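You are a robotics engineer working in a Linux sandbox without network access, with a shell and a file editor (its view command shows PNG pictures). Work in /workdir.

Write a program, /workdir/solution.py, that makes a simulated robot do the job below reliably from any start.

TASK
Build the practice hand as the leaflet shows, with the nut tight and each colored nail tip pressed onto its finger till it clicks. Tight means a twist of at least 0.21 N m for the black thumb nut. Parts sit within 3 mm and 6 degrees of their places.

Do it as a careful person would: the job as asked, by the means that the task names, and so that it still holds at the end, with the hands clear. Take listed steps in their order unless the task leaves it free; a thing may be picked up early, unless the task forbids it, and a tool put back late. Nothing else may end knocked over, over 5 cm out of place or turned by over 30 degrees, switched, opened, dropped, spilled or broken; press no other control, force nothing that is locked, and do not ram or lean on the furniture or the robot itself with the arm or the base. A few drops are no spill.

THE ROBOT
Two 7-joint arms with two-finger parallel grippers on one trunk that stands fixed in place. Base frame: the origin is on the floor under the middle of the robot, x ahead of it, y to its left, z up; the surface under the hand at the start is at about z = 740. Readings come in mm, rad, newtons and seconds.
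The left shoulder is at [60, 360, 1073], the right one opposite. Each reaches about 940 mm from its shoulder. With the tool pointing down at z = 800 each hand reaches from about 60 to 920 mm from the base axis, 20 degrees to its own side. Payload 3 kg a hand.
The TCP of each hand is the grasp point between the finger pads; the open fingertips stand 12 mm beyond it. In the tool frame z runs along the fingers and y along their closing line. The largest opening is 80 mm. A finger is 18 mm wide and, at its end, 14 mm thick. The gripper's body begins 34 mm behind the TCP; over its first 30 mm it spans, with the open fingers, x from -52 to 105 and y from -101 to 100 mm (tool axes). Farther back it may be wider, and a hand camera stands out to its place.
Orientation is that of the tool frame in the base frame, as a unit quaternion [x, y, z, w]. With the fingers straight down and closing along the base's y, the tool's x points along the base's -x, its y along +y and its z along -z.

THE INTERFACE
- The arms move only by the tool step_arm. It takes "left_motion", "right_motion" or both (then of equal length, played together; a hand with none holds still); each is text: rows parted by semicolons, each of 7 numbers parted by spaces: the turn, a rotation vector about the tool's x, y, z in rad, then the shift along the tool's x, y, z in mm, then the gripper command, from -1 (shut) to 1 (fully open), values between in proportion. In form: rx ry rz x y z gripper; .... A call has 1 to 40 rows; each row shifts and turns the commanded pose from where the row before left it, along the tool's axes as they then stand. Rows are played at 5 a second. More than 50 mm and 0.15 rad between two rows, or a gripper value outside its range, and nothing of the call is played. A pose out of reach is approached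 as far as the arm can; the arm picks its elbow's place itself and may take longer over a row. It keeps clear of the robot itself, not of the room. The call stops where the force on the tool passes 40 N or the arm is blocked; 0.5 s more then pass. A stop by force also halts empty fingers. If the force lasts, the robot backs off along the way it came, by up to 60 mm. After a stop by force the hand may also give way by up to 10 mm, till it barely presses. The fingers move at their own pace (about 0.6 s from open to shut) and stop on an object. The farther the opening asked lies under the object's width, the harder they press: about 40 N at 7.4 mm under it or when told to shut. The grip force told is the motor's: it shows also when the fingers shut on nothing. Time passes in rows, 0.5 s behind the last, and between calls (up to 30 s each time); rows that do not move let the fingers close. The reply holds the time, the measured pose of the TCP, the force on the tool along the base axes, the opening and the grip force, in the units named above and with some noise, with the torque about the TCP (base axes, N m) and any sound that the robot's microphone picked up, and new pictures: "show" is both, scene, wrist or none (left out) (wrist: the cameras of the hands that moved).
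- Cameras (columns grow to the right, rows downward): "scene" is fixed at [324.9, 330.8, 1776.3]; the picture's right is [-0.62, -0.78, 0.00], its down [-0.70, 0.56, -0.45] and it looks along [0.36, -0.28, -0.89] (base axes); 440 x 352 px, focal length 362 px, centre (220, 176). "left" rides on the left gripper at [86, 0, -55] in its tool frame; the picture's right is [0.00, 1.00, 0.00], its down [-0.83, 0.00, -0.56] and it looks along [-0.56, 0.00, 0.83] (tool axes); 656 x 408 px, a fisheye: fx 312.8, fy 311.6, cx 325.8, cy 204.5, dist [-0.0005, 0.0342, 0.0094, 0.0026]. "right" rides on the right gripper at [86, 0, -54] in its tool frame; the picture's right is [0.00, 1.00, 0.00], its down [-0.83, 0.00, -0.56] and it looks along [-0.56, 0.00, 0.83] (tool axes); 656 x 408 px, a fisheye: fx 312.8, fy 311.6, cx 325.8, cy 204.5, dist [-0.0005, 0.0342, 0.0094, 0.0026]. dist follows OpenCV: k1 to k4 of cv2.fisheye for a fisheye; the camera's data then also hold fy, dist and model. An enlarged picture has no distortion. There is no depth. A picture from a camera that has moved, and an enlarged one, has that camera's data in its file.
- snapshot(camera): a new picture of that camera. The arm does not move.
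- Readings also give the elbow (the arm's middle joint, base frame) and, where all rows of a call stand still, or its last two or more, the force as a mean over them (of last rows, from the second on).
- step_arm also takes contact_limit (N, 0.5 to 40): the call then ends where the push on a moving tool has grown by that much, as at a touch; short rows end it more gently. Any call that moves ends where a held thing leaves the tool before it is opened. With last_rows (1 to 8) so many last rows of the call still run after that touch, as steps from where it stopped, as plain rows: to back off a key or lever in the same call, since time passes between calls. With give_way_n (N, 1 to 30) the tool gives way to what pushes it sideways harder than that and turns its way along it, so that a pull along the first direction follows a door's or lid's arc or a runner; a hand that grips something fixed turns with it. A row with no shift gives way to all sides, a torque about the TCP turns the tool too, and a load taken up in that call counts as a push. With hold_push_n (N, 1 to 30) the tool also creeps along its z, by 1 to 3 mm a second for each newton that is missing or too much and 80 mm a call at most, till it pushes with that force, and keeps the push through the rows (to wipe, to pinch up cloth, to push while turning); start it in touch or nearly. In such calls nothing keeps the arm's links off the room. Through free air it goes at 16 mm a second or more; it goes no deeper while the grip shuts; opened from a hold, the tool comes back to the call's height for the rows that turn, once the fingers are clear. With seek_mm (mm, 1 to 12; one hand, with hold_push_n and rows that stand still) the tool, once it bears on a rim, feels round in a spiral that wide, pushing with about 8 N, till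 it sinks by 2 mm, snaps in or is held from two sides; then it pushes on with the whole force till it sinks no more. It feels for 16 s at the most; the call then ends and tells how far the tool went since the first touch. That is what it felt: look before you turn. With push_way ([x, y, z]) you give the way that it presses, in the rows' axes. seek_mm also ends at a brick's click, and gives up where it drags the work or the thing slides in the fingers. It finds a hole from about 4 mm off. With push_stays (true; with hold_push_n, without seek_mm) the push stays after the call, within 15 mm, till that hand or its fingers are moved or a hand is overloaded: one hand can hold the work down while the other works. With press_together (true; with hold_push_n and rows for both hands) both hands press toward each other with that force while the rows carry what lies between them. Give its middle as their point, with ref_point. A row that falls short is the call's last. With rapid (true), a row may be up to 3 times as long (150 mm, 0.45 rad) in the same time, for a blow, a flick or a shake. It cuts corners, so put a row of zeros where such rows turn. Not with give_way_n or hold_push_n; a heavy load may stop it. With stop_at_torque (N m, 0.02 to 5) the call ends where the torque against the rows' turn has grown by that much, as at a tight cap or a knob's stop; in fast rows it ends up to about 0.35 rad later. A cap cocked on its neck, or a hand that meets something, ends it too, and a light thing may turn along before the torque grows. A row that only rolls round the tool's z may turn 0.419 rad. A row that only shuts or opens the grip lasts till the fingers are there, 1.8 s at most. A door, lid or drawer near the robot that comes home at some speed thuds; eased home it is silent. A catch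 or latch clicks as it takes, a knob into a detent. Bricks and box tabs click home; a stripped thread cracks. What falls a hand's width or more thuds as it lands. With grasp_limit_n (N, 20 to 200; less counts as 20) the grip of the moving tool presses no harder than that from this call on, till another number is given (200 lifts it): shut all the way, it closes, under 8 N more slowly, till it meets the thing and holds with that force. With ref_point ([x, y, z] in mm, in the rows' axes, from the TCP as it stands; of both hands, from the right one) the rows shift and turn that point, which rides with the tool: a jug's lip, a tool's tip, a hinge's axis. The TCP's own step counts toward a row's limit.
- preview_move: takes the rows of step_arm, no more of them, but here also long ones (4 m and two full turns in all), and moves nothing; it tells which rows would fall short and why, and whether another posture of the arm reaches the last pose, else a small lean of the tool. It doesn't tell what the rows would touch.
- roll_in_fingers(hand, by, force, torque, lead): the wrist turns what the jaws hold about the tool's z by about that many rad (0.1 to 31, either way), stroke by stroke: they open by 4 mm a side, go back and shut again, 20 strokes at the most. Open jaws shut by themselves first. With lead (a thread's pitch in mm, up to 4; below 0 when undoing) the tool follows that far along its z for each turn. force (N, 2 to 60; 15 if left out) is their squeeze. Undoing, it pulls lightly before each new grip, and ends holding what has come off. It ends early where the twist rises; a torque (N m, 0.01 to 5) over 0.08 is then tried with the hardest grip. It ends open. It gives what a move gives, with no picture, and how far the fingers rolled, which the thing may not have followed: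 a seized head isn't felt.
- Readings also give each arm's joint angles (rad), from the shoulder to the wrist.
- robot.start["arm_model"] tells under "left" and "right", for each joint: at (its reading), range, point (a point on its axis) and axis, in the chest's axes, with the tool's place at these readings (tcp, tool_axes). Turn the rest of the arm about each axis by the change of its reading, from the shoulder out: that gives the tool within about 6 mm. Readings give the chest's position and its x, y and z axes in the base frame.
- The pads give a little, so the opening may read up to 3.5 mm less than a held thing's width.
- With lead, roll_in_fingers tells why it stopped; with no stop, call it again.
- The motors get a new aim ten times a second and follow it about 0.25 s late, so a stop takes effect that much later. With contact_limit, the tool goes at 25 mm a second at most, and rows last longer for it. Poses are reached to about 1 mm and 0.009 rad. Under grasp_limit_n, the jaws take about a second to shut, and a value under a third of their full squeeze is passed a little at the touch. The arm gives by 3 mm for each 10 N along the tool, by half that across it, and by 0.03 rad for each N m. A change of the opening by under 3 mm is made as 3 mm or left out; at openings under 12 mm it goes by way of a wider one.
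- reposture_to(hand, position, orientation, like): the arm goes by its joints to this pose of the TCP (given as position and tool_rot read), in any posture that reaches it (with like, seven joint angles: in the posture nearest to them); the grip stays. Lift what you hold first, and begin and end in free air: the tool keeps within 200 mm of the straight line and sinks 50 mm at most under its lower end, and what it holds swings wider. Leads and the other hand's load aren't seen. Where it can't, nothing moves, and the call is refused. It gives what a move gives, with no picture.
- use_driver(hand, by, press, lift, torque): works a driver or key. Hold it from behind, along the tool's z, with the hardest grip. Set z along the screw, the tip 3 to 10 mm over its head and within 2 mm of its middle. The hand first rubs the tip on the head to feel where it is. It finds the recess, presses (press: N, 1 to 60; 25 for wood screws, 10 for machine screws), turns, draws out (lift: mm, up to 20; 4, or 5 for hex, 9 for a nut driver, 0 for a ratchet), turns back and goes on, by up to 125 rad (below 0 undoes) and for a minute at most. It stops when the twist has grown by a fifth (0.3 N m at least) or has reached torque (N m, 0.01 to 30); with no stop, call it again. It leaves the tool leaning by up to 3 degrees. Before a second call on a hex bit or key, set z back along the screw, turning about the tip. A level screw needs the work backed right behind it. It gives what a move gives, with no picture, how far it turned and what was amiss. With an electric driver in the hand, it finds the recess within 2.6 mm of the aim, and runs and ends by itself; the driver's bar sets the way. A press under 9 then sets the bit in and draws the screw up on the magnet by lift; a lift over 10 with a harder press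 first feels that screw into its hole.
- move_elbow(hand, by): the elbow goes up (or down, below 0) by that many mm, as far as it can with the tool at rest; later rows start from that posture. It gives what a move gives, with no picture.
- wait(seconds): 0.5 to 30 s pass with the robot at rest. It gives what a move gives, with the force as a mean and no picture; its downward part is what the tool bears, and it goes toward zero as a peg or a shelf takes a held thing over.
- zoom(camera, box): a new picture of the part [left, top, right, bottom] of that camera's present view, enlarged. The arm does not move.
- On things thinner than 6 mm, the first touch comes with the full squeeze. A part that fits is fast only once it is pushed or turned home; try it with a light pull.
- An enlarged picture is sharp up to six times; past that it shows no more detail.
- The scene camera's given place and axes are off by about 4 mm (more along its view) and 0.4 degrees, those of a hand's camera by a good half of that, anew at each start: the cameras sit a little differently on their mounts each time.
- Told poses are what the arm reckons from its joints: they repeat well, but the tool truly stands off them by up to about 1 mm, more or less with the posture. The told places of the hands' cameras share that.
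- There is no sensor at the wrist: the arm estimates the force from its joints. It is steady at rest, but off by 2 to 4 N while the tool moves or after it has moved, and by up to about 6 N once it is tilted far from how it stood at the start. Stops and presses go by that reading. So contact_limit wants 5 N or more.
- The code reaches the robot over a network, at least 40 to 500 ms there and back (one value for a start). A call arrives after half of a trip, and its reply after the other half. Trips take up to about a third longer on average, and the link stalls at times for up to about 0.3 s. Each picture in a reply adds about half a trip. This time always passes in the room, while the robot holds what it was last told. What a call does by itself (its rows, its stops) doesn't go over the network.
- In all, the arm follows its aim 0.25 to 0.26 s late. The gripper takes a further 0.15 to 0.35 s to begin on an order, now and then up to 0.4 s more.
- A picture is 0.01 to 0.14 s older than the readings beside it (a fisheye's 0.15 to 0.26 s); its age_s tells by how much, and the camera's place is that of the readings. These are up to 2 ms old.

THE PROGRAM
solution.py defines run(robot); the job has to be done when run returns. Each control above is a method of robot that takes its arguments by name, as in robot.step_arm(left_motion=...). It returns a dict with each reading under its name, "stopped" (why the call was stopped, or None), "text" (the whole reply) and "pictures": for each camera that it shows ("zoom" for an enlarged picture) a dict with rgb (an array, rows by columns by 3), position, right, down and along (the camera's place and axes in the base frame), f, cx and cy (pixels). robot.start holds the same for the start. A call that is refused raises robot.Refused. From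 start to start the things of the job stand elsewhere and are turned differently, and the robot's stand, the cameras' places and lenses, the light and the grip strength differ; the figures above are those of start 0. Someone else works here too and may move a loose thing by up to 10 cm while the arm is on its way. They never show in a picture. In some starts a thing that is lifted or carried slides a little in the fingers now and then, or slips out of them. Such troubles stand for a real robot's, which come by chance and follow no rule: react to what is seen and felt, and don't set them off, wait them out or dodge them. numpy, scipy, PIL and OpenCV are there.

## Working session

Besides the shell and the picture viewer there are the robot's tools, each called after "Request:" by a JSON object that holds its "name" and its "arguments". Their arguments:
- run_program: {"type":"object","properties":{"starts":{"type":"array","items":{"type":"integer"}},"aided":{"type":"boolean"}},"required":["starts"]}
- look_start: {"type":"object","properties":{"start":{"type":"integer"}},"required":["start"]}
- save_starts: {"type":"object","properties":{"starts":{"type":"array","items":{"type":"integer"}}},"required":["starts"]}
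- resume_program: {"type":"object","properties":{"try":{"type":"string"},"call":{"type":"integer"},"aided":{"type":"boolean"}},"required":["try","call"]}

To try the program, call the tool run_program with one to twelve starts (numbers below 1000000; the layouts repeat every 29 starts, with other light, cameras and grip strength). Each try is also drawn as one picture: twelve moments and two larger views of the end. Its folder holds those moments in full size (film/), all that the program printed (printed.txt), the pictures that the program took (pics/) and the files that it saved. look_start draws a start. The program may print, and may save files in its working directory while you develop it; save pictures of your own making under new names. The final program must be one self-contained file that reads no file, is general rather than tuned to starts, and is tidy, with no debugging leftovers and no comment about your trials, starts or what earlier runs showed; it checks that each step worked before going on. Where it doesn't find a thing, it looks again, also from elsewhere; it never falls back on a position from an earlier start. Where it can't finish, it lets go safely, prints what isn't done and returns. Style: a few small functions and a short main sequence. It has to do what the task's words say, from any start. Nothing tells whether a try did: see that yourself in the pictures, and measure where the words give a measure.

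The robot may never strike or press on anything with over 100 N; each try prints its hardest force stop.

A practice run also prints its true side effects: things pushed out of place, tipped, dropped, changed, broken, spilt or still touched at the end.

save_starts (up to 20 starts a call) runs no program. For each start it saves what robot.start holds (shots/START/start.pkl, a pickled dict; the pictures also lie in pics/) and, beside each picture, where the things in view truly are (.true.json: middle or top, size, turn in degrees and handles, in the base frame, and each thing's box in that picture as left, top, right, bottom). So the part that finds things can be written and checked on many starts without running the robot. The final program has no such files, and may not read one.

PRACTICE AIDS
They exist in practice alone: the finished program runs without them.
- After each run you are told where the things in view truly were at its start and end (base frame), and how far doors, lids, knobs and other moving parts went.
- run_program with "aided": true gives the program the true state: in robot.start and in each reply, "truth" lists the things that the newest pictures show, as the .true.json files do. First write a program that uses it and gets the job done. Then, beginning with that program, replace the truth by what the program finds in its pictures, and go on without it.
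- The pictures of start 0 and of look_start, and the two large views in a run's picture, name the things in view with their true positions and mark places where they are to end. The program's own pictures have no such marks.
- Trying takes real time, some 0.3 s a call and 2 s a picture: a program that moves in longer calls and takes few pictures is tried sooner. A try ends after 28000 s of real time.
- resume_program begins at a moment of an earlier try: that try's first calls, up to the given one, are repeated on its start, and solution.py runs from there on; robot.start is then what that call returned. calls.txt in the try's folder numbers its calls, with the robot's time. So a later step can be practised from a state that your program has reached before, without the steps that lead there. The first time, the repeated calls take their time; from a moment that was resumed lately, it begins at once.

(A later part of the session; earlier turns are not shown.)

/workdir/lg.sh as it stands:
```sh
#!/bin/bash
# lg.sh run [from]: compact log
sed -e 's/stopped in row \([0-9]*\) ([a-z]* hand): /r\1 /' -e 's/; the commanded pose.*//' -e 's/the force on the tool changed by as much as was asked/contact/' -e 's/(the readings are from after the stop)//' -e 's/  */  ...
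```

```bash
cd /workdir; for r in 12 17 8 9; do echo "## $r"; ./lg.sh 026_start$r | awk '/===== build_in nut/{p=1} /===== build_in red/{p=0} p' | grep -E "TRUTH|rolled|OFF|off"; done; grep -B2 -A32 "^\[5[23][0-9]\] step" runs/026_start12/texts.txt | grep -E "^\[|right_moment|right_width|right_finger|right_pos" | head -40
```

```text
## 12
[249] TRUTH nut mine-true [-0.29 0.11 0.23] yaw 72.3 tilt 0 true [736.0, 408.0, 748.0] -90.0 [740.0, 756.0]
[253] TRUTH nut mine-true [0.67 0.26 0.06] yaw 72.0 tilt 1 true [742.0, -40.0, 839.0] -112.0 [831.0, 847.0]
[258] TRUTH nut mine-true [0.35 0.29 0.47] yaw 71.5 tilt 0 true [741.0, -40.0, 808.0] -112.0 [800.0, 816.0]
[258] off [-0.05 -0.05 7.28 0.23 0.19 49.28]
[259] roll_in_fingers left {'hand': 'left', 'by': 25, 'force': 15, 'torque': 0.3, 'lead': 1.25} t 647.0 [740.7, -38.7, 813.9] F [-0.1, 0.1, -0.2] w 47.6 STOP None {'fingers rolled': 19.199, 'strokes': 7}
[259] rolled 19.199 None [0.02, 0.15, 0.0]
[260] roll_in_fingers left {'hand': 'left', 'by': 25, 'force': 15, 'torque': 0.3, 'lead': 1.25} t 712.2 [741.4, -40.0, 812.3] F [-1.8, 0.4, 0.1] w 47.6 STOP None {'fingers rolled': 15.708, 'strokes': 6}
[260] rolled 15.708 None [-0.08, 0.02, -0.03]
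[261] rolled 3.194 the twist at the wrist rose to the torque asked for [-0.17, 0.13, 0.04]
[265] nut OFF [ 0.19 -0.33 -0.72 -0.24 0.06 0.93] sup 0.75
[265] TRUTH nut mine-true [ 0.41 -0.17 -0.62] yaw 48.1 tilt 0 true [741.0, -40.0, 801.0] -137.0 [793.0, 809.0]
## 17
[311] TRUTH nut mine-true [ 0.42 -0.63 -0.01] yaw 112.3 tilt 0 true [819.0, 414.0, 748.0] 165.0 [740.0, 756.0]
[315] TRUTH nut mine-true [ 1. -0.97 -0.09] yaw 100.5 tilt 1 true [642.0, 9.0, 839.0] 139.0 [831.0, 847.0]
[320] TRUTH nut mine-true [ 0.2 -0.17 0.54] yaw 101.1 tilt 0 true [641.0, 10.0, 808.0] 138.0 [800.0, 816.0]
[320] off [ -0.2 -0.02 7.24 0.04 0.32 -31.18]
[321] roll_in_fingers left {'hand': 'left', 'by': 25, 'force': 15, 'torque': 0.3, 'lead': 1.25} t 778.4 [641.8, 9.3, 812.6] F [-0.2, 0.7, -1.4] w 47.6 STOP None {'fingers rolled': 19.373, 'strokes': 7}
[321] rolled 19.373 None [-0.19, -0.09, -0.03]
[322] roll_in_fingers left {'hand': 'left', 'by': 25, 'force': 15, 'torque': 0.3, 'lead': 1.25} t 840.4 [641.2, 9.6, 808.3] F [-0.6, -0.5, 0.1] w 47.6 STOP None {'fingers rolled': 15.882, 'strokes': 6}
[322] rolled 15.882 None [-0.07, -0.14, -0.05]
[323] rolled 2.356 the twist at the wrist rose to the torque asked for [-0.1, 0.04, -0.05]
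[327] nut OFF [-0.46 -0.09 -0.57 -0.13 0.39 0.08] sup 0.85
[327] TRUTH nut mine-true [-0.15 -0.15 -0.74] yaw 155.3 tilt 0 true [641.0, 10.0, 801.0] 115.0 [793.0, 809.0]
## 8
[200] TRUTH nut mine-true [-2.28 0.39 0.07] yaw 102.3 tilt 0 true [747.0, 375.0, 748.0] 61.0 [740.0, 756.0]
[204] TRUTH nut mine-true [-1.39 0.67 -0.74] yaw 101.5 tilt 1 true [692.0, -41.0, 841.0] 36.0 [832.0, 849.0]
[209] TRUTH nut mine-true [-0.91 0.16 -0.23] yaw 101.0 tilt 0 true [691.0, -40.0, 808.0] 37.0 [800.0, 816.0]
[209] off [ -0.36 0.04 7.57 -0.48 0.45 -132.08]
[210] roll_in_fingers left {'hand': 'left', 'by': 25, 'force': 15, 'torque': 0.3, 'lead': 1.25} t 509.4 [690.4, -39.9, 809.6] F [1.4, 0.2, -1.8] w 47.9 STOP None {'fingers rolled': 19.373, 'strokes': 7}
[210] rolled 19.373 None [-0.03, 0.1, 0.16]
[211] roll_in_fingers left {'hand': 'left', 'by': 25, 'force': 15, 'torque': 0.3, 'lead': 1.25} t 573.8 [691.5, -40.3, 806.5] F [2.1, 0.5, -0.5] w 47.9 STOP None {'fingers rolled': 15.708, 'strokes': 6}
[211] rolled 15.708 None [0.12, 0.28, 0.14]
[212] rolled 2.374 the twist at the wrist rose to the torque asked for [-0.09, -0.01, -0.02]
[216] nut OFF [-0.32 -0.19 -0.12 -0.09 0.32 1.33] sup 0.85
[216] TRUTH nut mine-true [-0.25 0.11 -0.97] yaw -99.6 tilt 0 true [691.0, -40.0, 801.0] 11.0 [793.0, 809.0]
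## 9
[227] TRUTH nut mine-true [-0.13 -1.2 -0.09] yaw -86.1 tilt 0 true [626.0, 89.0, 748.0] 68.0 [740.0, 756.0]
[231] TRUTH nut mine-true [ 0.03 -1.73 0.2 ] yaw -85.8 tilt 1 true [640.0, -90.0, 842.0] 38.0 [834.0, 850.0]
[236] TRUTH nut mine-true [-0.65 -1.2 0.61] yaw -85.8 tilt 0 true [641.0, -90.0, 808.0] 38.0 [800.0, 816.0]
[236] off [-0.22 0.03 7.28 0.19 0.09 41.92]
[237] roll_in_fingers left {'hand': 'left', 'by': 25, 'force': 15, 'torque': 0.3, 'lead': 1.25} t 644.4 [640.9, -90.9, 814.1] F [1.9, 0.0, 1.9] w 47.5 STOP None {'fingers rolled': 19.373, 'strokes': 7}
[237] rolled 19.373 None [-0.06, 0.13, 0.03]
[238] roll_in_fingers left {'hand': 'left', 'by': 25, 'force': 15, 'torque': 0.3, 'lead': 1.25} t 706.7 [640.7, -90.3, 812.4] F [2.0, -0.7, 1.0] w 47.5 STOP None {'fingers rolled': 15.708, 'strokes': 6}
[238] rolled 15.708 None [-0.15, 0.19, -0.05]
[239] rolled 2.356 the twist at the wrist rose to the torque asked for [0.0, 0.45, -0.19]
[243] nut OFF [-0.31 0.3 -0.47 -0.07 0.59 1.28] sup 0.84
[243] TRUTH nut mine-true [-1.02 -1.11 -0.23] yaw -99.7 tilt 0 true [641.0, -90.0, 801.0] 11.0 [793.0, 809.0]
[520] step_arm {'right_motion': '0.00000 0.00000 0.00000 0.00000 0.00000 0.00000 -1.00000'} 
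right_position: [741.9, -40.2, 809.6]
right_moment: [0.29, 0.35, -0.33]
right_width: 30.8
right_finger_force: 25.7
[521] step_arm {'right_motion': '0.00000 0.00000 0.00000 0.00000 0.00000 0.00000 -1.00000'} 
right_position: [741.9, -40.2, 809.6]
right_moment: [-0.22, 0.35, -0.22]
right_width: 30.8
right_finger_force: 26.0
[522] step_arm {'right_motion': '0.00000 0.00000 0.00000 0.00000 0.00000 0.00000 -1.00000'} 
right_position: [741.9, -40.1, 809.6]
right_moment: [-0.05, 0.45, -0.38]
right_width: 30.7
right_finger_force: 26.2
[523] step_arm {'right_motion': '0.00000 0.00000 0.00000 0.00000 0.00000 0.00000 -1.00000'} 
right_position: [741.9, -40.2, 809.6]
right_moment: [-0.14, 0.37, -0.17]
right_width: 30.7
right_finger_force: 25.9
[524] step_arm {'right_motion': '0.00000 0.00000 0.00000 0.00000 0.00000 0.00000 -1.00000'} 
right_position: [741.9, -40.2, 809.6]
right_moment: [-0.22, 0.36, -0.27]
right_width: 30.7
right_finger_force: 25.8
[525] step_arm {'right_motion': '0.00000 0.00000 0.00000 0.00000 0.00000 0.00000 -1.00000'} 
right_position: [741.9, -40.2, 809.6]
right_moment: [-0.12, 0.35, -0.13]
right_width: 30.7
right_finger_force: 25.9
[526] step_arm {'right_motion': '0.00000 0.00000 0.00000 0.00000 0.00000 0.00000 -1.00000'} 
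right_position: [741.9, -40.2, 809.6]
right_moment: [0.25, 0.41, -0.32]
right_width: 30.7
right_finger_force: 26.0
[527] step_arm {'right_motion': '0.00000 0.00000 0.03000 0.00000 0.00000 0.00000 -1.00000;0.0'} 
right_position: [741.8, -40.2, 809.6]
right_moment: [0.05, 0.38, 0.18]
right_width: 30.5
right_finger_force: 25.9
```

```bash
cd /workdir; ./lg.sh 026_start15 | awk '/===== fetch_out thumb/{p=1} /===== fetch_out little/{p=0} p' | grep -v "best v.*of 12\|best v.*of 1 \|best v.*of 3 " | head -90; grep -n "right_width\|left_width\|^\[" runs/026_start15/texts.txt | awk '/\[1[5-9]\]|\[2[0-9]\]/{p=1} p' | head -60 | cut -c1-150
```

```text
[13] ===== fetch_out thumb
[17] TRANSFER thumb right roll 0 grip [-43.9 0. 14. 0. 0. 180. ] there [ 0. 0. -0. -0. 0. 60.] open 80
[19] fit v8 thumb moved [-0.75 -0.09 0.14 -0. 0. 0.01] at [769.27 -69.41 740.62 -0. 0. 106.86] sup 0.97
[21] right cl9 t 58.5 [782.1, -111.2, 754.3] F [-0.3, 0.3, -0.7] w 80.1 STOP None {}
[22] joint [ 0.03 -0.06 -0.1 0. 0. 0.02] sup 0.94
[22] TRUTH thumb mine-true [-0.12 -1.11 0.37] yaw -0.1 tilt 0 true [778.0, -86.0, 749.0] 17.0 [740.0, 758.0]
[25] LOST thumb the jaws did not get it
[32] fit v11 thumb moved [ 0.01 -0.54 -1.31 -0.22 0.31 -0.2 ] at [764.41 -73.98 739.92 -0.69 -0. 118.52] sup 0.96
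[32] EXAMINE thumb [764.09 -74.02 740.83 -0.29 -0.45 118.78] gap 0.5 sup 0.93
[32] TRUTH thumb mine-true [ 0.06 -1.64 0.71] yaw -0.2 tilt 0 true [776.0, -88.0, 749.0] 29.0 [740.0, 758.0]
[32] TRANSFER thumb right roll 0 grip [-43.9 0. 14. 0. 0. 180. ] there [-0. 0. 0. 0. -0. 45.] open 57
[34] fit v12 thumb moved [ 0.04 -0.65 0.26 0. 0. 0.03] at [764.64 -73.67 740.59 -0.29 -0.45 118.81] sup 0.96
[36] right cl9 t 87.2 [785.3, -111.3, 755.0] F [-0.9, 0.4, 0.6] w 57.0 STOP None {}
[37] joint [-0.05 -0.26 -0.66 0. 0. -0.11] sup 0.93
[37] TRUTH thumb mine-true [ 0.86 -1.23 -0.19] yaw -0.3 tilt 0 true [776.0, -88.0, 749.0] 29.0 [740.0, 758.0]
[40] LOST thumb the jaws did not get it
[47] fit v15 thumb moved [ 0.23 -0.93 -1.35 -1. 0.2 -0.13] at [766.43 -73.23 740.58 -0.56 -0.04 117.89] sup 0.95
[47] EXAMINE thumb [766.4 -73.24 740.85 -0.47 -0.31 117.98] gap 0.6 sup 0.94
[47] TRUTH thumb mine-true [ 0.14 -1. 0.79] yaw -0.0 tilt 0 true [778.0, -88.0, 749.0] 28.0 [740.0, 758.0]
[47] TRANSFER thumb right roll 0 grip [-43.9 0. 14. 0. 0. 180. ] there [-0. 0. 0. 0. -0. 45.] open 57
[49] fit v16 thumb moved [-0.03 -0.22 0.2 0. 0. 0.03] at [766.6 -73.16 740.49 -0.47 -0.31 118.01] sup 0.96
[51] right cl9 t 115.8 [786.6, -111.6, 754.5] F [-0.9, 0.1, -0.8] w 57.0 STOP None {}
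[52] joint [ 0.01 -0.14 -0.3 0. -0. -0.08] sup 0.97
[52] TRUTH thumb mine-true [ 0.45 -0.86 0.14] yaw -0.1 tilt 0 true [778.0, -88.0, 749.0] 28.0 [740.0, 758.0]
[55] LOST thumb the jaws did not get it
[62] fit v19 thumb moved [ 0.73 -0.53 -0.51 -0.31 0.45 -0.36] at [765.94 -74.52 740.51 -0.7 -0.05 119.4 ] sup 0.97
[62] EXAMINE thumb [766.74 -74.51 739.28 -1.58 0.31 118.89] gap -0.9 sup 0.90
[62] TRUTH thumb mine-true [ 0.65 -0.94 -0.42] yaw -1.1 tilt 0 true [778.0, -89.0, 749.0] 30.0 [740.0, 758.0]
[62] TRANSFER thumb right roll 0 grip [-43.9 0. 14. 0. 0. 180. ] there [-0. 0. 0. 0. 0. 45.] open 57
[64] fit v20 thumb moved [ 0.12 0.03 -0.28 0. -0. 0.19] at [766.66 -74.43 739.92 -1.58 0.31 119.08] sup 0.97
[66] right cl9 t 143.2 [787.4, -112.9, 755.2] F [-0.5, 0.9, -0.5] w 57.0 STOP None {}
[67] joint [ 0.01 -0.15 -0.24 -0. -0. -0.24] sup 0.92
[67] TRUTH thumb mine-true [ 0.69 -0.79 -0.02] yaw -1.2 tilt 0 true [778.0, -89.0, 749.0] 30.0 [740.0, 758.0]
[70] LOST thumb the jaws did not get it
[77] fit v23 thumb moved [ 0.74 -0.72 -0.52 -0.51 0.23 -0.11] at [762.66 -77.09 740.47 -0.63 -0.11 124.8 ] sup 0.98
[77] EXAMINE thumb [763.54 -77.08 739.01 -1.46 0.12 124.32] gap -1.2 sup 0.91
[77] TRUTH thumb mine-true [ 0.86 -1.33 -0.75] yaw -0.7 tilt 0 true [776.0, -90.0, 749.0] 35.0 [740.0, 758.0]
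[77] TRANSFER thumb right roll 0 grip [-30. 0. 14. 0. 0. 180.] there [-0. 0. 0. -0. -0. 45.] open 57
[79] fit v24 thumb moved [ 0.08 0.1 -0.67 0. -0. 0.11] at [763.42 -77.07 739.54 -1.46 0.12 124.43] sup 0.97
[81] right cl9 t 171.1 [780.2, -101.9, 754.0] F [-1.1, 0.1, 0.2] w 57.0 STOP None {}
[82] joint [ 0.06 -0.02 0.09 -0. -0. -0.14] sup 0.89
[82] TRUTH thumb mine-true [ 0.72 -1.28 -0.13] yaw -0.7 tilt 0 true [776.0, -90.0, 749.0] 35.0 [740.0, 758.0]
[84] ASIDE thumb [ 681.62 -210.14 740.31 0. 0. 150. ] roll 0 drop 0.0
[86] right cl6 t 181.4 [707.9, -224.4, 755.0] F [0.0, -0.1, -0.7] w 17.7 STOP r9 contact
[86] down 0.8948080824083036 gap 0.7
181:[15] step_arm {'right_motion': '0.00031 0.00015 0.00015 -22.67658 25.63517 15.47817 1.00000;'} 
187:left_width: 39.9
195:right_width: 80.1
202:[16] snapshot {'camera': 'right'} 
204:[17] zoom {'camera': 'right', 'box': '[258.15701158791364, 104.72528609899283, 396.47240101714067,'} 
206:[18] step_arm {'right_motion': '-0.00105 -0.00094 0.11377 -9.35629 -12.19547 26.56860 1.0000'} 
212:left_width: 39.9
220:right_width: 80.1
227:[19] zoom {'camera': 'right', 'box': '[287.6095570274963, 86.68902619907533, 458.880685206218, 257'} 
229:[20] step_arm {'right_motion': '-0.00050 0.00006 -0.00030 -0.00390 -0.00170 13.89520 1.00000'} 
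235:left_width: 39.9
243:right_width: 80.1
250:[21] step_arm {'right_motion': '-0.00040 0.00005 -0.00024 0.10651 0.02197 4.97608 1.00000;-0', 'contact_limit': '9'} 
256:left_width: 39.9
264:right_width: 80.1
271:[22] zoom {'camera': 'right', 'box': '[270.7990502523768, 162.19923336955785, 538.6681439790801, 4'} 
273:[23] step_arm {'right_motion': '0.00000 0.00000 0.00000 0.00000 0.00000 0.00000 -1.00000'} 
280:left_width: 39.9
289:right_width: 27.9
296:[24] step_arm {'right_motion': '0.00000 0.00000 0.00000 0.00000 0.00000 0.00000 1.00000'} 
303:left_width: 39.9
312:right_width: 80.1
319:[25] step_arm {'right_motion': '-0.00000 -0.00000 -0.00000 -0.00000 0.00000 -5.71429 1.00000'} 
325:left_width: 39.9
333:right_width: 80.1
340:[26] step_arm {'right_motion': '-0.00000 -0.00000 0.00000 28.70660 -6.57858 -16.55163 1.0000'} 
346:left_width: 39.9
354:right_width: 80.1
361:[27] snapshot {'camera': 'right'} 
363:[28] step_arm {'right_motion': '0.00000 -0.00000 0.00000 0.00000 -37.50000 0.00000 1.00000;0'} 
369:left_width: 39.9
377:right_width: 80.1
384:[29] snapshot {'camera': 'right'} 
386:[30] zoom {'camera': 'right', 'box': '[357.71343043977197, 111.54320349007745, 488.4594460605848, '} 
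388:[31] step_arm {'right_motion': '-0.00000 0.00000 -0.00100 0.07550 37.84992 -0.10008 1.00000;'} 
394:left_width: 39.9
402:right_width: 80.1
409:[32] zoom {'camera': 'right', 'box': '[258.00833295483324, 113.40510715055052, 386.7115765036441, '} 
411:[33] step_arm {'right_motion': '-0.00192 -0.00221 0.09370 -7.11091 -8.72963 18.57423 0.42805'} 
417:left_width: 39.9
425:right_width: 57.0
432:[34] zoom {'camera': 'right', 'box': '[284.9986564839936, 81.397647868727, 442.36201469497416, 238'} 
434:[35] step_arm {'right_motion': '0.00075 -0.00120 -0.00009 0.04223 -0.24602 14.02364 0.42805;'} 
440:left_width: 39.9
448:right_width: 57.0
455:[36] step_arm {'right_motion': '-0.00076 0.00085 0.00033 0.06989 0.07276 4.79968 0.42805;-0.', 'contact_limit': '9'} 
461:left_width: 39.9
469:right_width: 57.0
476:[37] zoom {'camera': 'right', 'box': '[272.2217917229974, 151.7624629191294, 524.9567788332452, 40'} 
478:[38] step_arm {'right_motion': '0.00000 0.00000 0.00000 0.00000 0.00000 0.00000 -1.00000'} 
485:left_width: 39.9
494:right_width: 25.8
501:[39] step_arm {'right_motion': '0.00000 0.00000 0.00000 0.00000 0.00000 0.00000 0.42805'} 
508:left_width: 39.9
517:right_width: 57.0
524:[40] step_arm {'right_motion': '-0.00000 -0.00000 0.00000 -0.00000 0.00000 -5.71429 0.42805;'} 
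530:left_width: 39.9
538:right_width: 57.0
545:[41] step_arm {'right_motion': '0.00000 -0.00000 -0.00000 30.72845 -8.86662 -0.36151 1.00000'} 
551:left_width: 39.9
```

```bash
cd /workdir; ./lg.sh 026_start4 | awk '/===== build_in index/{p=1} /===== build_in thumb/{p=0} p' | grep -v "best v.*of 12\|best v.*of 1 " | head -30; echo; ./lg.sh 026_start14 | awk '/===== build_in middle/{p=1} /===== build_in cover/{p=0} p' | grep -v "best v.*of 12\|best v.*of 1 " | head -30; echo;  ./lg.sh 026_start11 | awk '/===== build_in purple/{p=1} /===== build_in pink/{p=0} p' | grep -v "best v.*of 12\|best v.*of 1 " | head -90
```

```text
[72] ===== build_in index
[75] best v21 index of 3 at [ 689.94 -280.3 740.46 -0. 0. 120.19] sup 0.89
[77] fit v22 index moved [ 0.35 0.01 0.66 0. 0. -0.01] at [ 689.75 -280. 741.12 -0. 0. 120.18] sup 0.97
[79] right cl9 t 161.9 [704.0, -304.8, 755.3] F [0.7, -0.2, -0.6] w 31.2 STOP None {}
[80] joint [ 0.03 -0. 0.1 0. 0. -0.01] sup 0.49
[80] TRUTH index mine-true [-63.01 -56.73 1.08] yaw 24.2 tilt 0 true [764.0, -247.0, 749.0] 6.0 [740.0, 758.0]
[83] LOST index the jaws did not get it
[88] best v24 index of 3 at [ 762.97 -222.07 741.8 -0.06 -0.26 95.83] sup 0.89
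[88] best v24 index of 3 at [ 752.26 -229.34 749.51 24.86 35.3 83.53] sup 0.63
[88] best v24 index of 3 at [ 755.35 -223.17 750.44 71.54 78.92 76.8 ] sup 0.65
[88] best v24 index of 3 at [ 752.45 -226.38 756.65 82.11 92.69 71.63] sup 0.55
[88] best v24 index of 3 at [ 760.61 -227.27 761.55 126.31 116.62 -3.96] sup 0.42
[88] best v24 index of 3 at [ 769.08 -225.17 757.69 -124.37 -105.07 31.57] sup 0.48
[88] best v24 index of 3 at [ 769.04 -227. 752.71 -71.81 -54.09 73.65] sup 0.44
[88] best v24 index of 3 at [ 764.23 -222.45 743.72 -12.04 -14.41 94.67] sup 0.62
[90] fit v25 index moved [ 0.44 0.12 0.38 0.13 0.3 -0.41] at [ 763.2 -221.22 741.76 -0.08 -0.29 95.69] sup 0.94
[90] EXAMINE index [ 764.7 -220.32 739.89 0.07 -0.33 95.89] gap -0.3 sup 0.86
[90] TRUTH index mine-true [ 1.15 0.36 -0.38] yaw -0.1 tilt 0 true [764.0, -247.0, 749.0] 6.0 [740.0, 758.0]
[92] fit v26 index moved [ 0.09 0.69 1.02 0. 0. -0.23] at [ 764. -220.3 741.22 0.07 -0.33 95.67] sup 0.96
[94] right cl9 t 184.9 [767.7, -247.9, 754.7] F [0.1, -0.1, -0.2] w 31.2 STOP None {}
[95] joint [-0.04 -0.14 -0.36 -0. 0. -0.05] sup 0.92
[95] TRUTH index mine-true [0.46 0.35 0.6 ] yaw -0.4 tilt 0 true [764.0, -247.0, 749.0] 6.0 [740.0, 758.0]
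[100] fit v28 stand moved [-0.38 0.24 -0.55 0. -0. -0.09] at [690.88 -38.68 761.95 -0. -0.04 0.01] sup 1.00
[100] fit v28 palm moved [ 0.34 -0.14 0.08 -0. 0.01 0.06] at [691.41 -39.26 762.33 -0.03 -0.09 0.02] sup 0.99
[100] best v28 index of 3 at [645.28 -7.98 783.76 0.27 0.32 -22.37] sup 0.96
[100] measure index slid [ 0.29 -0.02 -0.12 -0.09 -0.35 -0.08] sup 0.96
[100] TRUTH index mine-true [-1.05 1.99 0.78] yaw -0.4 tilt 0 true [623.0, 2.0, 792.0] -112.0 [783.0, 801.0]
[102] right cl9 t 200.8 [620.4, 3.6, 789.3] F [0.5, -1.1, -0.8] w 16.8 STOP None {}
[103] circled [-0.22 1.14 3.63 -0.17 0.01 0.11] [-0.2, 0.5, -0.9]
[104] right cl7 t 209.9 [619.5, 3.2, 780.7] F [0.5, -0.3, -0.9] w 16.8 STOP None {}

[158] ===== build_in middle
[161] best v46 middle of 3 at [671.48 -91.81 739.84 -0. -0. 25.27] sup 0.95
[164] fit v47 middle moved [ 1.14 -1.79 2.31 -0. 0. 0.07] at [673.28 -92.95 742.14 -0. 0. 25.34] sup 0.98
[166] left cl9 t 375.2 [610.9, -123.2, 757.1] F [1.1, -0.7, -1.4] w 28.8 STOP None {}
[167] joint [ 0.01 0. 0.26 -0. 0. 0. ] sup 0.47
[167] TRUTH middle mine-true [ 70.59 -11.03 2.25] yaw -17.7 tilt 0 true [575.0, -95.0, 749.0] -47.0 [740.0, 758.0]
[170] LOST middle the jaws did not get it
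[176] best v49 middle of 3 at [594.55 -74.93 740.59 1.79 0.53 43.35] sup 0.93
[176] best v49 middle of 3 at [589.77 -72.38 746.42 45.47 19.1 41.26] sup 0.38
[176] best v49 middle of 3 at [587.55 -70.12 752.88 97.05 42.03 30.05] sup 0.42
[176] best v49 middle of 3 at [593.14 -73.74 758.57 160.53 62.88 16.74] sup 0.50
[176] best v49 middle of 3 at [ 595.2 -77.72 759.09 -153.88 -61.27 3.65] sup 0.62
[176] best v49 middle of 3 at [ 596.64 -77.69 754.55 -144.13 -57.29 6.3 ] sup 0.59
[176] best v49 middle of 3 at [599.57 -83.53 750.86 -82.17 -30.46 35.08] sup 0.56
[176] best v49 middle of 3 at [599.72 -82.47 747.64 -68.16 -25.87 36.51] sup 0.48
[178] fit v50 middle moved [ 0.71 0.06 -0.03 -1.2 -0. 0.03] at [595.13 -74.32 740.37 0.43 -0.08 43.35] sup 0.94
[178] EXAMINE middle [595.11 -74.44 739.53 0.55 0.22 43.3 ] gap -2.1 sup 0.82
[178] TRUTH middle mine-true [-2.14 -0.49 -0.62] yaw 0.3 tilt 0 true [575.0, -95.0, 749.0] -47.0 [740.0, 758.0]
[181] fit v51 middle moved [ 0. -1.35 0.89 -0. 0. 0.04] at [596.04 -75.42 742.54 0.55 0.22 43.33] sup 0.98
[183] left cl9 t 412.9 [545.2, -123.4, 756.9] F [-0.8, 0.2, -2.2] w 29.1 STOP None {}
[184] joint [-0.22 -0.01 -0.33 -0. -0. 0. ] sup 0.92
[184] TRUTH middle mine-true [-1.35 -1.64 2.06] yaw 0.3 tilt 0 true [575.0, -95.0, 749.0] -47.0 [740.0, 758.0]
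[188] fit v53 stand moved [ 0.31 -1.17 2. 0. 0. -0.01] at [690.32 58.88 763.27 -0.02 0.03 0.02] sup 0.98
[188] fit v53 palm moved [ 0.01 -0.41 0.23 0. 0.01 -0.23] at [689.78 58.16 763.66 0.01 -0.07 -0.14] sup 0.97
[188] best v53 middle of 3 at [644.06 70.61 781.86 -0.31 -0.82 -5.91] sup 0.96
[188] measure middle slid [-0.11 0.02 -0.07 0.02 0.54 -0.31] sup 0.96
[188] TRUTH middle mine-true [-1.53 -1.15 2.26] yaw 0.1 tilt 1 true [615.0, 75.0, 788.0] -96.0 [779.0, 797.0]
[190] left cl9 t 425.3 [574.3, 76.0, 791.4] F [-0.2, 0.0, -1.0] w 14.1 STOP None {}
[191] circled [ 0.5 -0.11 4.13 0.3 -0.33 0.21] [0.0, -1.2, -2.0]
[192] left cl7 t 434.6 [574.5, 76.1, 782.5] F [-1.0, -2.1, 0.9] w 14.1 STOP None {}

[281] ===== build_in purple
[286] fit v79 purple moved [ 1.12 -0.22 -0.93 0. 0. -1.55] at [739.12 109.71 757.11 0. -0. -4.73] sup 0.95
[288] left cl9 t 732.6 [735.8, 109.9, 771.4] F [-2.6, -0.9, 1.9] w 29.3 STOP None {}
[289] joint [ 0.38 0.01 -0.75 -0. 0. -0.65] sup 0.84
[289] TRUTH purple mine-true [ 1.06 -0.7 -1.81] yaw -0.4 tilt 0 true [732.0, 111.0, 762.0] -95.0 [758.0, 765.0]
[293] fit v81 stand moved [ 0.57 0.76 0.59 -0. 0. 0.08] at [641.1 -90.71 763.03 -0.03 -0.08 0.03] sup 0.97
[293] fit v81 ring moved [-1.01 -0.49 0.14 -0. -0.01 -0.3 ] at [ 594.17 -102.87 767.79 0.03 0.04 9.83] sup 0.94
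[294] fit v82 ring moved [-0.63 -0.31 -0.02 -0. -0.02 -0. ] at [ 593.61 -103.28 767.77 0.03 0.03 9.83] sup 0.95
[294] best v82 purple of 3 at [ 531.54 -113.86 807.98 0.06 -2.33 10.08] sup 0.95
[294] measure purple slid [ 0.32 -0.08 0.27 -0.03 -2.62 0.07] sup 0.95
[294] TRUTH purple mine-true [ 2.01 -1.01 -1.46] yaw 0.1 tilt 1 true [523.0, -114.0, 813.0] -80.0 [809.0, 817.0]
[296] left cl9 t 746.7 [525.8, -115.3, 801.5] F [-0.5, -0.6, 1.8] w 14.3 STOP None {}
[297] circled [ 0.18 0.7 2.63 -0.27 0.25 0.11] [0.1, -1.5, -1.4]
[298] left cl7 t 755.4 [526.9, -115.1, 796.3] F [-0.5, -0.6, 1.6] w 14.3 STOP r3 contact
[298] lower purple 0.7 left [ 0.27 -0.32 1.23 0.16 -0.02 0.23] held [ 4.36 -0.08 -14.59 -0.03 -2.62 0.07]
[299] left {'hold_push_n': 13} t 757.9 [527.7, -116.2, 795.2] F [-0.2, 0.1, 11.8] w 14.3 STOP None {}
[300] left {'hold_push_n': 18} t 760.5 [527.5, -117.0, 792.4] F [-4.0, 0.5, 17.9] w 14.0 STOP None {}
[301] left {'hold_push_n': 22} t 763.0 [527.3, -117.5, 789.2] F [-3.2, -0.2, 21.2] w 14.6 STOP None {}
[304] fit v83 stand moved [-0.35 -0.64 -0.46 -0. 0. -0.03] at [640.76 -91.35 762.57 -0.03 -0.08 0. ] sup 0.96
[304] fit v83 ring moved [-0.27 0.82 0.07 -0. -0.01 0.57] at [ 592.85 -103.14 767.38 0.03 0.02 10.37] sup 0.83
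[305] fit v84 ring moved [-0.17 -0.06 -0.05 0. -0. -0.03] at [ 592.7 -103.23 767.33 0.03 0.02 10.34] sup 0.80
[305] best v84 purple of 3 at [ 530.22 -115.02 806.26 0.66 -7.11 10.19] sup 0.86
[305] measure purple slid [-0.12 0.05 -0.42 0. -7.13 0.13] sup 0.86
[305] TRUTH purple mine-true [ 1.43 -0.25 -2.74] yaw -0.8 tilt 35 true [522.0, -116.0, 812.0] -79.0 [801.0, 823.0]
[307] left cl9 t 770.3 [526.1, -115.3, 802.7] F [0.0, -1.7, 0.6] w 14.6 STOP None {}
[308] circled [-0.53 0.09 1.61 -0.09 0.26 0.23] [0.1, -1.6, 1.1]
[309] left cl7 t 779.0 [527.4, -114.8, 793.8] F [-0.8, -1.5, 1.3] w 14.6 STOP None {}
[309] lower purple 1.1 left [ 0.89 0.33 -0.99 0.13 -0.22 -0.22] held [ 5.15 -0.02 -14.42 -0.03 -9.75 0.2 ]
[310] left {'hold_push_n': 13} t 781.6 [526.9, -116.7, 789.7] F [-2.2, -0.6, 12.5] w 14.6 STOP None {}
[311] left {'hold_push_n': 18} t 784.1 [527.0, -117.0, 789.3] F [-1.4, 0.7, 17.6] w 14.6 STOP None {}
[312] left {'hold_push_n': 22} t 786.7 [527.1, -117.3, 789.3] F [-0.9, 0.8, 22.3] w 14.6 STOP None {}
[315] fit v85 stand moved [ 0.1 0.19 -0.17 0. 0. -0.06] at [640.86 -91.15 762.41 -0.03 -0.07 -0.06] sup 0.97
[315] fit v85 ring moved [ 0.57 -0.66 0.05 -0. -0. -0.05] at [ 593.47 -103.53 767.22 0.03 0.02 10.22] sup 0.91
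[316] fit v86 ring moved [-0.25 0.11 -0.03 -0. -0.01 0.04] at [ 593.2 -103.47 767.19 0.03 0.01 10.27] sup 0.87
[316] best v86 purple of 3 at [ 530.81 -114.57 806.34 0.63 -5.62 10.31] sup 0.83
[316] measure purple slid [ 0.22 -0.03 -0.05 -0.01 -5.39 0.06] sup 0.83
[316] TRUTH purple mine-true [ 2.1 0.2 -3.49] yaw -0.7 tilt 30 true [522.0, -116.0, 813.0] -79.0 [803.0, 823.0]
[318] left cl9 t 793.8 [528.0, -115.2, 801.7] F [-0.2, 0.3, 1.0] w 14.6 STOP None {}
[319] circled [ 0.19 -0.29 1.14 -0.03 -0.04 0.41] [-0.4, -2.2, 2.4]
[320] left cl7 t 802.5 [527.9, -115.6, 793.4] F [1.0, -2.4, 0.0] w 14.6 STOP None {}
[320] lower purple 1.6 left [ 0.52 -0.34 -1.25 0.04 -0.05 -0.17] held [ 6.04 -0.04 -13.95 -0.04 -15.14 0.26]
[321] left {'hold_push_n': 13} t 805.0 [526.4, -116.5, 789.9] F [1.5, 2.2, 12.4] w 14.6 STOP None {}
[322] left {'hold_push_n': 18} t 807.6 [526.4, -117.0, 789.8] F [1.3, 2.6, 19.4] w 14.6 STOP None {}
[323] left {'hold_push_n': 22} t 810.1 [526.5, -117.6, 789.7] F [0.7, 3.2, 21.4] w 14.6 STOP None {}
[324] LOST purple it does not go in
[324] ASIDE purple [ 446.48 -101.39 740.96 0. 0. 0. ] roll 0 drop 0.2
[326] left cl6 t 817.4 [445.2, -101.9, 754.9] F [0.0, -3.0, 1.2] w 14.6 STOP r9 contact
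[326] down -1.103377236897245 gap -0.9
[334] socket 1.01
[336] fit v88 purple moved [-0.89 1.41 1.2 0.33 0.66 0.2 ] at [ 443.81 -100.49 741.51 0.16 1.86 0.59] sup 0.97
[336] EXAMINE purple [ 446.81 -100.56 736.81 3.2 -1.91 -0.85] gap -4.8 sup 0.92
[336] TRUTH purple mine-true [ 1.21 0.33 -3.59] yaw -0.9 tilt 0 true [439.0, -101.0, 744.0] -90.0 [740.0, 747.0]
[339] fit v89 purple moved [-1.54 -1.59 -0.24 0. 0. 1.29] at [ 445.25 -102.11 741.22 3.17 -1.95 0.44] sup 0.95
[341] left cl9 t 846.1 [442.4, -103.0, 755.7] F [-0.7, 0.6, 2.7] w 28.6 STOP None {}
[342] joint [-0.12 -0.02 0.08 0. 0. 0.05] sup 0.83
[342] TRUTH purple mine-true [-0.47 -1.4 0.89] yaw 0.5 tilt 0 true [439.0, -101.0, 744.0] -90.0 [740.0, 747.0]
[346] fit v91 stand moved [ 0.31 0.63 0.22 -0. 0. 0.08] at [641.18 -90.52 762.63 -0.03 -0.07 0.02] sup 1.00
[346] fit v91 ring moved [-0.11 0.06 0.05 0. -0.01 -0. ] at [ 593.41 -102.86 767.46 0.03 0. 10.34] sup 0.97
[347] fit v92 ring moved [-0.36 -0.55 -0.01 0. -0.01 -0.03] at [ 593.16 -103.47 767.45 0.03 -0.01 10.31] sup 0.93
[347] best v92 purple of 3 at [ 528.99 -115.16 805.53 -0.52 2.64 10.04] sup 1.00
[347] measure purple slid [-0.67 -0.03 0.13 -0.27 2.79 -0.5 ] sup 1.00
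[347] TRUTH purple mine-true [-1.21 -1.24 1.65] yaw 0.0 tilt 4 true [524.0, -115.0, 808.0] -80.0 [803.0, 813.0]
[349] left cl9 t 855.3 [528.4, -115.3, 800.8] F [0.8, -0.5, 2.5] w 13.4 STOP None {}
[350] circled [-0.14 0.1 2.17 0.33 -0.36 0.21] [1.9, -0.5, 2.0]
[351] left cl7 t 864.0 [528.0, -115.2, 795.5] F [0.0, 0.7, 5.2] w 13.4 STOP None {}
[351] lower purple 0.7 left [ 0.13 0.14 1.16 -0.19 0.26 -0.24] held [ 1.16 -0.08 -14.48 -0.27 2.79 -0.5 ]
[352] left {'hold_push_n': 13} t 866.5 [528.5, -116.1, 794.2] F [-2.5, 3.0, 12.7] w 13.4 STOP None {'heard': 'snap'}
[356] fit v93 stand moved [-0.36 -0.58 -0.05 -0. 0. 0.02] at [640.82 -91.1 762.58 -0.03 -0.07 0.04] sup 0.99
[356] fit v93 purple moved [ 0.97 -0.28 0.23 -0.07 0.87 -0.03] at [ 530.45 -115.71 780.12 -0.12 0.86 10.29] sup 0.98
[356] purple OFF [ 0.97 -0.28 0.23 -0.07 0.87 -0.03] sup 0.98
[356] TRUTH purple mine-true [-0.86 -0.85 2.05] yaw 0.3 tilt 0 true [525.0, -116.0, 782.0] -80.0 [779.0, 786.0]
[356] STATE purple
```

```bash
cd /workdir; ./lg.sh 026_start13 | awk '/===== build_in cover/{p=1} /===== build_in nut/{p=0} p' | grep -v "best v.*of 12\|best v.*of 1 " | head -90;  grep -h "cal " runs/026_start*/log.txt | cut -c1-150
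```

```text
[145] ===== build_in cover
[146] ELBOW right [23.9, -231.0, 1371.1] [-0.908, -0.595, 0.672, 2.47, 0.386, 1.182, -0.48]
[147] now [-9.9, -396.8, 1390.1] [0.175, -0.48, -0.293, 2.484, -0.152, 1.119, -0.03] [459.9, -420.2, 1090.9] None
[152] fit v44 cover moved [-1.02 -0.81 -0.29 0. -0. 0.07] at [713.58 511.69 739.46 0. -0. 77.75] sup 0.83
[154] left cl9 t 403.3 [720.4, 543.0, 752.3] F [-1.1, -1.4, 0.4] w 63.7 STOP None {}
[155] joint [ 0.11 -0.02 0.35 0. -0. -0.05] sup 0.68
[155] TRUTH cover mine-true [ 0.47 -1.3 0.3 ] yaw -0.3 tilt 0 true [714.0, 517.0, 746.0] -12.0 [740.0, 753.0]
[159] fit v46 stand moved [-0.12 -1.23 0.02 -0.01 0. -0.02] at [690.78 58.93 762.08 -0.04 -0.04 0.06] sup 0.92
[159] best v46 cover of 3 at [643.95 58.83 815.68 -0.32 -1.31 0.27] sup 0.90
[159] measure cover slid [-1.06 0.18 0.9 0.11 1.39 -0.35] sup 0.90
[159] TRUTH cover mine-true [ 0.81 -1.12 0.27] yaw 0.3 tilt 0 true [647.0, 60.0, 822.0] -90.0 [815.0, 828.0]
[161] left cl9 t 421.4 [722.9, 59.0, 820.6] F [-0.6, -1.4, 0.3] w 50.0 STOP None {}
[162] circled [ 0.22 0.12 23.18 0.41 -0.03 0.04] [2.4, -1.4, -1.7]
[163] left cl9 t 430.9 [722.1, 59.3, 808.6] F [2.9, -2.1, 0.7] w 50.0 STOP None {}
[164] circled [-0.02 0.54 12.79 0.07 -0.15 0.04] [1.1, -1.8, 5.4]
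[165] left cl7 t 440.6 [722.1, 58.6, 804.0] F [1.3, -2.0, 0.8] w 50.0 STOP r4 contact
[165] lower cover 0.7 left [-0.03 0.54 12.29 0.07 -0.26 0.04] held [ 30.73 -0. -12.37 2.17 -0.18 179.63]
[166] fit v47 stand moved [-0.26 -0.25 -0.44 -0. -0.01 -0.02] at [690.53 58.68 761.63 -0.04 -0.05 0.05] sup 0.98
[166] best v47 cover of 3 at [690.94 58.25 793.01 -0.21 1.52 0.35] sup 0.87
[166] measure cover slid [-0. -0.04 -0.2 -0.02 -1.28 0.14] sup 0.87
[166] TRUTH cover mine-true [ 1.11 -0.71 0.4 ] yaw 0.3 tilt 3 true [694.0, 59.0, 799.0] -90.0 [791.0, 808.0]
[166] off [ 0.44 -0.46 13.38 -0.16 1.57 0.3 ]
[169] fit v48 stand moved [ 0.1 0.22 0.49 -0. 0. 0. ] at [690.62 58.9 762.12 -0.05 -0.05 0.05] sup 0.95
[169] best v48 cover of 3 at [641.07 58.81 814.62 -0.09 -0.41 0.14] sup 0.90
[169] measure cover slid [-0.06 -0.02 0.06 0.05 0.12 0.04] sup 0.90
[169] TRUTH cover mine-true [ 1.02 -1.17 0.15] yaw 0.1 tilt 1 true [644.0, 60.0, 821.0] -90.0 [813.0, 828.0]
[171] left cl9 t 451.5 [722.0, 58.5, 819.8] F [-1.3, -2.3, -1.0] w 50.0 STOP None {}
[172] circled [-0.32 -0.5 23.89 0.1 -0.06 0.01] [-0.4, -0.5, -0.3]
[173] left cl9 t 461.1 [721.9, 58.6, 808.4] F [1.9, -0.1, 1.0] w 50.0 STOP None {}
[174] circled [-0.35 -0.28 12.99 -0.25 -0.17 0.01] [3.4, -3.3, 2.5]
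[175] left cl7 t 470.7 [721.9, 59.1, 804.7] F [1.1, -2.5, -0.8] w 50.0 STOP r3 contact
[175] lower cover 1.1 left [-0.45 -0.08 12.79 -0.25 -0.17 -0.1 ] held [ 30.77 0.04 -11.88 0.34 -0.23 179.83]
[176] fit v49 stand moved [-0.1 0.08 -0.23 0. -0.01 -0.01] at [690.52 58.97 761.89 -0.05 -0.05 0.04] sup 0.97
[176] best v49 cover of 3 at [690.99 58.96 793.2 0.22 0.75 0.12] sup 0.86
[176] measure cover slid [ 0.02 0.01 -0.14 -0.07 -0.62 0.05] sup 0.86
[176] TRUTH cover mine-true [ 1.08 -1.05 0.65] yaw 0.1 tilt 2 true [694.0, 60.0, 799.0] -90.0 [791.0, 808.0]
[176] off [ 0.5 -0.04 13.31 0.26 0.8 0.09]
[179] fit v50 stand moved [-0.25 -0.04 -0.08 -0. 0. -0.01] at [690.27 58.93 761.8 -0.05 -0.05 0.03] sup 0.96
[179] best v50 cover of 3 at [639.91 58.84 814.41 -0.47 -0.46 0.15] sup 0.85
[179] measure cover slid [ 0.01 -0.03 0.05 0.06 0.12 0.04] sup 0.85
[179] TRUTH cover mine-true [ 0.86 -1.1 -0.06] yaw 0.2 tilt 1 true [643.0, 60.0, 821.0] -90.0 [813.0, 828.0]
[181] left cl9 t 482.1 [721.5, 58.7, 819.8] F [-0.4, -1.1, 0.0] w 50.0 STOP None {}
[182] circled [-0.9 -0.48 23.71 -0.14 0.24 0.01] [2.3, -1.6, -0.3]
[183] left cl9 t 491.7 [721.8, 59.3, 808.9] F [3.7, -0.3, 1.3] w 50.0 STOP None {}
[184] circled [-0.64 0.24 13.21 0.09 -0.22 -0.33] [4.3, -1.6, 3.9]
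[185] left cl7 t 501.6 [721.7, 58.9, 804.7] F [3.7, -2.5, -0.9] w 50.0 STOP r4 contact
[185] lower cover 1.6 left [-0.74 0.14 13.01 -0.03 -0.1 -0.33] held [ 30.84 0.07 -11.7 -0.43 -0.21 179.92]
[186] fit v51 stand moved [ 0.17 0.2 0. 0. -0.01 0.02] at [690.44 59.14 761.8 -0.05 -0.06 0.05] sup 0.99
[186] best v51 cover of 3 at [690.79 58.82 793.16 -0.09 0.99 -0.1 ] sup 0.86
[186] measure cover slid [ 0.03 0.03 -0.22 -0.02 -0.8 0.1 ] sup 0.86
[186] TRUTH cover mine-true [ 0.9 -1.18 0.59] yaw -0.1 tilt 2 true [694.0, 60.0, 799.0] -90.0 [791.0, 808.0]
[186] off [ 0.38 -0.35 13.35 -0.04 1.05 -0.14]
[187] LOST cover it does not go in
[187] ASIDE cover [ 609.33 -130.34 741.36 0. 0. 0. ] roll 0 drop 1.5
[189] left cl6 t 513.0 [640.8, -131.4, 752.8] F [-1.6, -0.6, 0.3] w 50.0 STOP r9 contact
[189] down -0.6346494029348833 gap -0.0
[199] fit v53 cover moved [-0.49 0.19 1.4 0.03 0.57 0.02] at [ 609.29 -131.03 740.43 -0.12 0.4 0.08] sup 0.94
[199] EXAMINE cover [ 609.77 -131.25 739.23 -0.31 -0.19 0.09] gap -1.0 sup 0.77
[199] TRUTH cover mine-true [-0.25 -0.21 -0.26] yaw 0.1 tilt 0 true [614.0, -131.0, 746.0] -90.0 [740.0, 753.0]
[202] fit v54 cover moved [-0.25 -0.52 -1.18 0. -0. -0. ] at [ 609.52 -131.77 739.08 -0.31 -0.19 0.09] sup 0.83
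[204] left cl9 t 550.7 [642.0, -132.0, 752.5] F [-2.7, -1.2, 2.4] w 64.0 STOP None {}
[205] joint [ 0.17 0.05 0.8 0. -0. -0.11] sup 0.74
[205] TRUTH cover mine-true [-0.34 -0.69 0.4 ] yaw -0.0 tilt 0 true [614.0, -131.0, 746.0] -90.0 [740.0, 753.0]
[209] fit v56 stand moved [ 0.49 0.16 0.05 -0. 0. -0. ] at [690.92 59.3 761.85 -0.05 -0.06 0.04] sup 0.92
[209] best v56 cover of 3 at [641.51 58.63 815.64 0.27 -0.94 0.21] sup 0.90
[209] measure cover slid [ 0.12 0.18 0.77 -0.3 0.96 -0.11] sup 0.90
[209] TRUTH cover mine-true [ 0.41 -0.39 0.2 ] yaw 0.2 tilt 1 true [645.0, 59.0, 822.0] -90.0 [815.0, 829.0]
[211] left cl9 t 565.4 [723.6, 59.8, 820.3] F [-1.5, -0.8, 0.4] w 49.8 STOP None {}
[212] circled [-0.05 0.9 23.39 -0.01 -0.01 0.07] [-0.4, -0.9, -1.0]
[213] left cl9 t 575.0 [723.5, 60.0, 807.5] F [0.0, 0.3, -0.8] w 49.8 STOP None {}
[214] circled [ 0.05 -0.17 10.59 -0.01 -0.01 0.07] [-0.1, -1.5, 0.5]
[215] left cl7 t 585.4 [723.6, 59.2, 792.7] F [1.6, -0.4, 3.6] w 49.8 STOP None {}
[215] lower cover 0.7 left [-0.1 0.37 1.09 0.11 0.22 0.07] held [ 32.38 0.08 -12.27 1.51 0.47 179.88]
[216] fit v57 stand moved [-0.37 -0.07 0.03 0. -0. 0. ] at [690.56 59.23 761.88 -0.05 -0.06 0.05] sup 0.91
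[216] best v57 cover of 3 at [690.6 58.69 780.81 0.34 -0.03 0.44] sup 0.79
[216] best v57 cover of 25 at [690.37 58.73 780.81 0.09 0.19 0.36] sup 0.79
[216] measure cover slid [ 0.66 0.04 -0.28 -0.26 -0.45 0.12] sup 0.79
[216] TRUTH cover mine-true [ 0.39 -0.26 0.3 ] yaw 0.4 tilt 1 true [694.0, 59.0, 787.0] -90.0 [780.0, 794.0]
[216] off [-0.17 -0.52 0.93 0.14 0.26 0.31]
[220] fit v58 stand moved [ 0.18 -0.1 -0.12 -0. -0. 0.04] at [690.74 59.13 761.76 -0.05 -0.07 0.09] sup 1.00
[220] fit v58 cover moved [-0.22 -0.33 0.37 0.02 -1.13 0.16] at [690.49 58.82 780.13 -0.03 -1.2 0.25] sup 0.86
[220] cover OFF [-0.22 -0.33 0.37 0.02 -1.13 0.16] sup 0.86
[220] TRUTH cover mine-true [ 0.36 -1.16 0.71] yaw 0.3 tilt 0 true [694.0, 60.0, 786.0] -90.0 [780.0, 793.0]
[220] STATE cover
[8] cal right [-0.64 -1.94 -2.64  0.03  0.25  0.13] [741.15 -91.03 761.86  -0.    -0.02  -0.31] 0.9666160849772383 0.9272727272727272
[13] cal left [ 1.04  0.16 -1.56  0.08  0.06 -0.01] [741.14 -90.02 762.45  -0.    -0.02  -0.09] 0.9702127659574468 0.9285714285714286
[8] cal right [ 0.22 -1.    0.08 -0.13  0.06  0.07] [641.13 -90.68 761.63  -0.02   0.01  -0.13] 0.965034965034965 0.9122807017543859
[13] cal left [-1.    1.41 -0.95  0.09  0.44  0.19] [641.23 -90.73 762.78  -0.02   0.     0.06] 0.9688385269121813 0.8596491228070176
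[8] cal right [ 1.2   1.61  0.54  0.07 -0.21  0.06] [740.9  -40.1  762.32   0.01   0.01  -0.2 ] 0.9641255605381166 0.9122807017543859
[13] cal left [-1.97 -0.41 -1.85  0.07  0.19 -0.24] [741.14 -39.7  762.09   0.02   0.02   0.15] 0.9685264663805436 0.9285714285714286
[8] cal right [ 0.6   0.14 -1.42  0.03 -0.11  0.32] [690.93  59.98 761.87  -0.03  -0.01   0.08] 0.9802731411229135 0.9107142857142857
[13] cal left [ 0.7   2.98  4.54  0.01  0.01 -0.13] [690.82  58.95 761.88  -0.04  -0.01   0.05] 0.9732394366197183 0.9166666666666666
[8] cal right [ 1.78 -0.83  0.44  0.04 -0.2   0.18] [689.92  59.83 760.77  -0.     0.05  -0.02] 0.9673590504451038 0.9298245614035088
[13] cal left [ 0.18  0.03 -2.62 -0.05  0.17  0.  ] [690.75  58.91 763.63  -0.01   0.04  -0.03] 0.9697841726618706 0.8909090909090909
[8] cal right [ 0.09  0.27  1.05  0.16 -0.18 -0.03] [690.79 -40.1  761.92   0.01  -0.01  -0.21] 0.9619181946403385 0.9298245614035088
[13] cal left [ 0.75 -0.23 -0.25 -0.04  0.09  0.04] [690.86 -40.86 762.31   0.01  -0.02  -0.03] 0.9744318181818182 0.9473684210526315
[8] cal right [ 0.58 -0.33  1.48  0.15 -0.01 -0.02] [690.89 -40.02 761.59   0.    -0.    -0.04] 0.9664335664335665 0.9298245614035088
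[13] cal left [ 1.22 -1.15  0.23 -0.01  0.38  0.03] [691.35 -40.08 761.96  -0.01   0.     0.2 ] 0.9814020028612304 0.9122807017543859
[8] cal right [ 0.04 -1.11 -2.05  0.28 -0.16  0.14] [640.82  10.1  762.03  -0.     0.    -0.1 ] 0.9686567164179104 0.9285714285714286
[13] cal left [-0.85  1.62  3.12  0.   -0.07  0.04] [641.17   9.97 761.98   0.01  -0.     0.13] 0.9674681753889675 0.8983050847457628
[8] cal right [ 0.63 -0.31  2.51 -0.12 -0.15  0.21] [691.07 109.88 761.89   0.01   0.02  -0.11] 0.9658753709198813 0.9310344827586207
[13] cal left [-0.43 -0.06  2.94  0.11  0.    0.11] [691.03 110.69 762.3    0.02   0.02   0.06] 0.9689703808180536 0.9310344827586207
[8] cal right [ 1.98  0.54  3.44  0.06  0.08 -0.07] [690.91 -38.88 762.61  -0.    -0.02   0.02] 0.9568245125348189 0.9152542372881356
[13] cal left [-1.3  -1.71 -0.01  0.16 -0.05 -0.14] [690.67 -40.01 761.9    0.    -0.01  -0.01] 0.9715504978662873 0.9107142857142857
[8] cal right [ 1.36  0.31 -2.69 -0.12 -0.38 -0.19] [692.34 -40.97 762.38  -0.01  -0.02  -0.02] 0.9620637329286799 0.8571428571428571
[13] cal left [-0.52  0.68 -0.61  0.21  0.05 -0.19] [690.62 -39.21 761.22   0.02  -0.01   0.05] 0.975886524822695 0.9298245614035088
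[8] cal right [ 1.13 -1.26  2.49  0.04 -0.25  0.26] [640.88 -89.87 761.97   0.    -0.01  -0.1 ] 0.9581005586592178 0.9137931034482759
[13] cal left [-0.79  1.93  3.08 -0.05  0.08  0.27] [640.78 -91.21 762.29  -0.01  -0.01   0.08] 0.9636363636363636 0.9152542372881356
```

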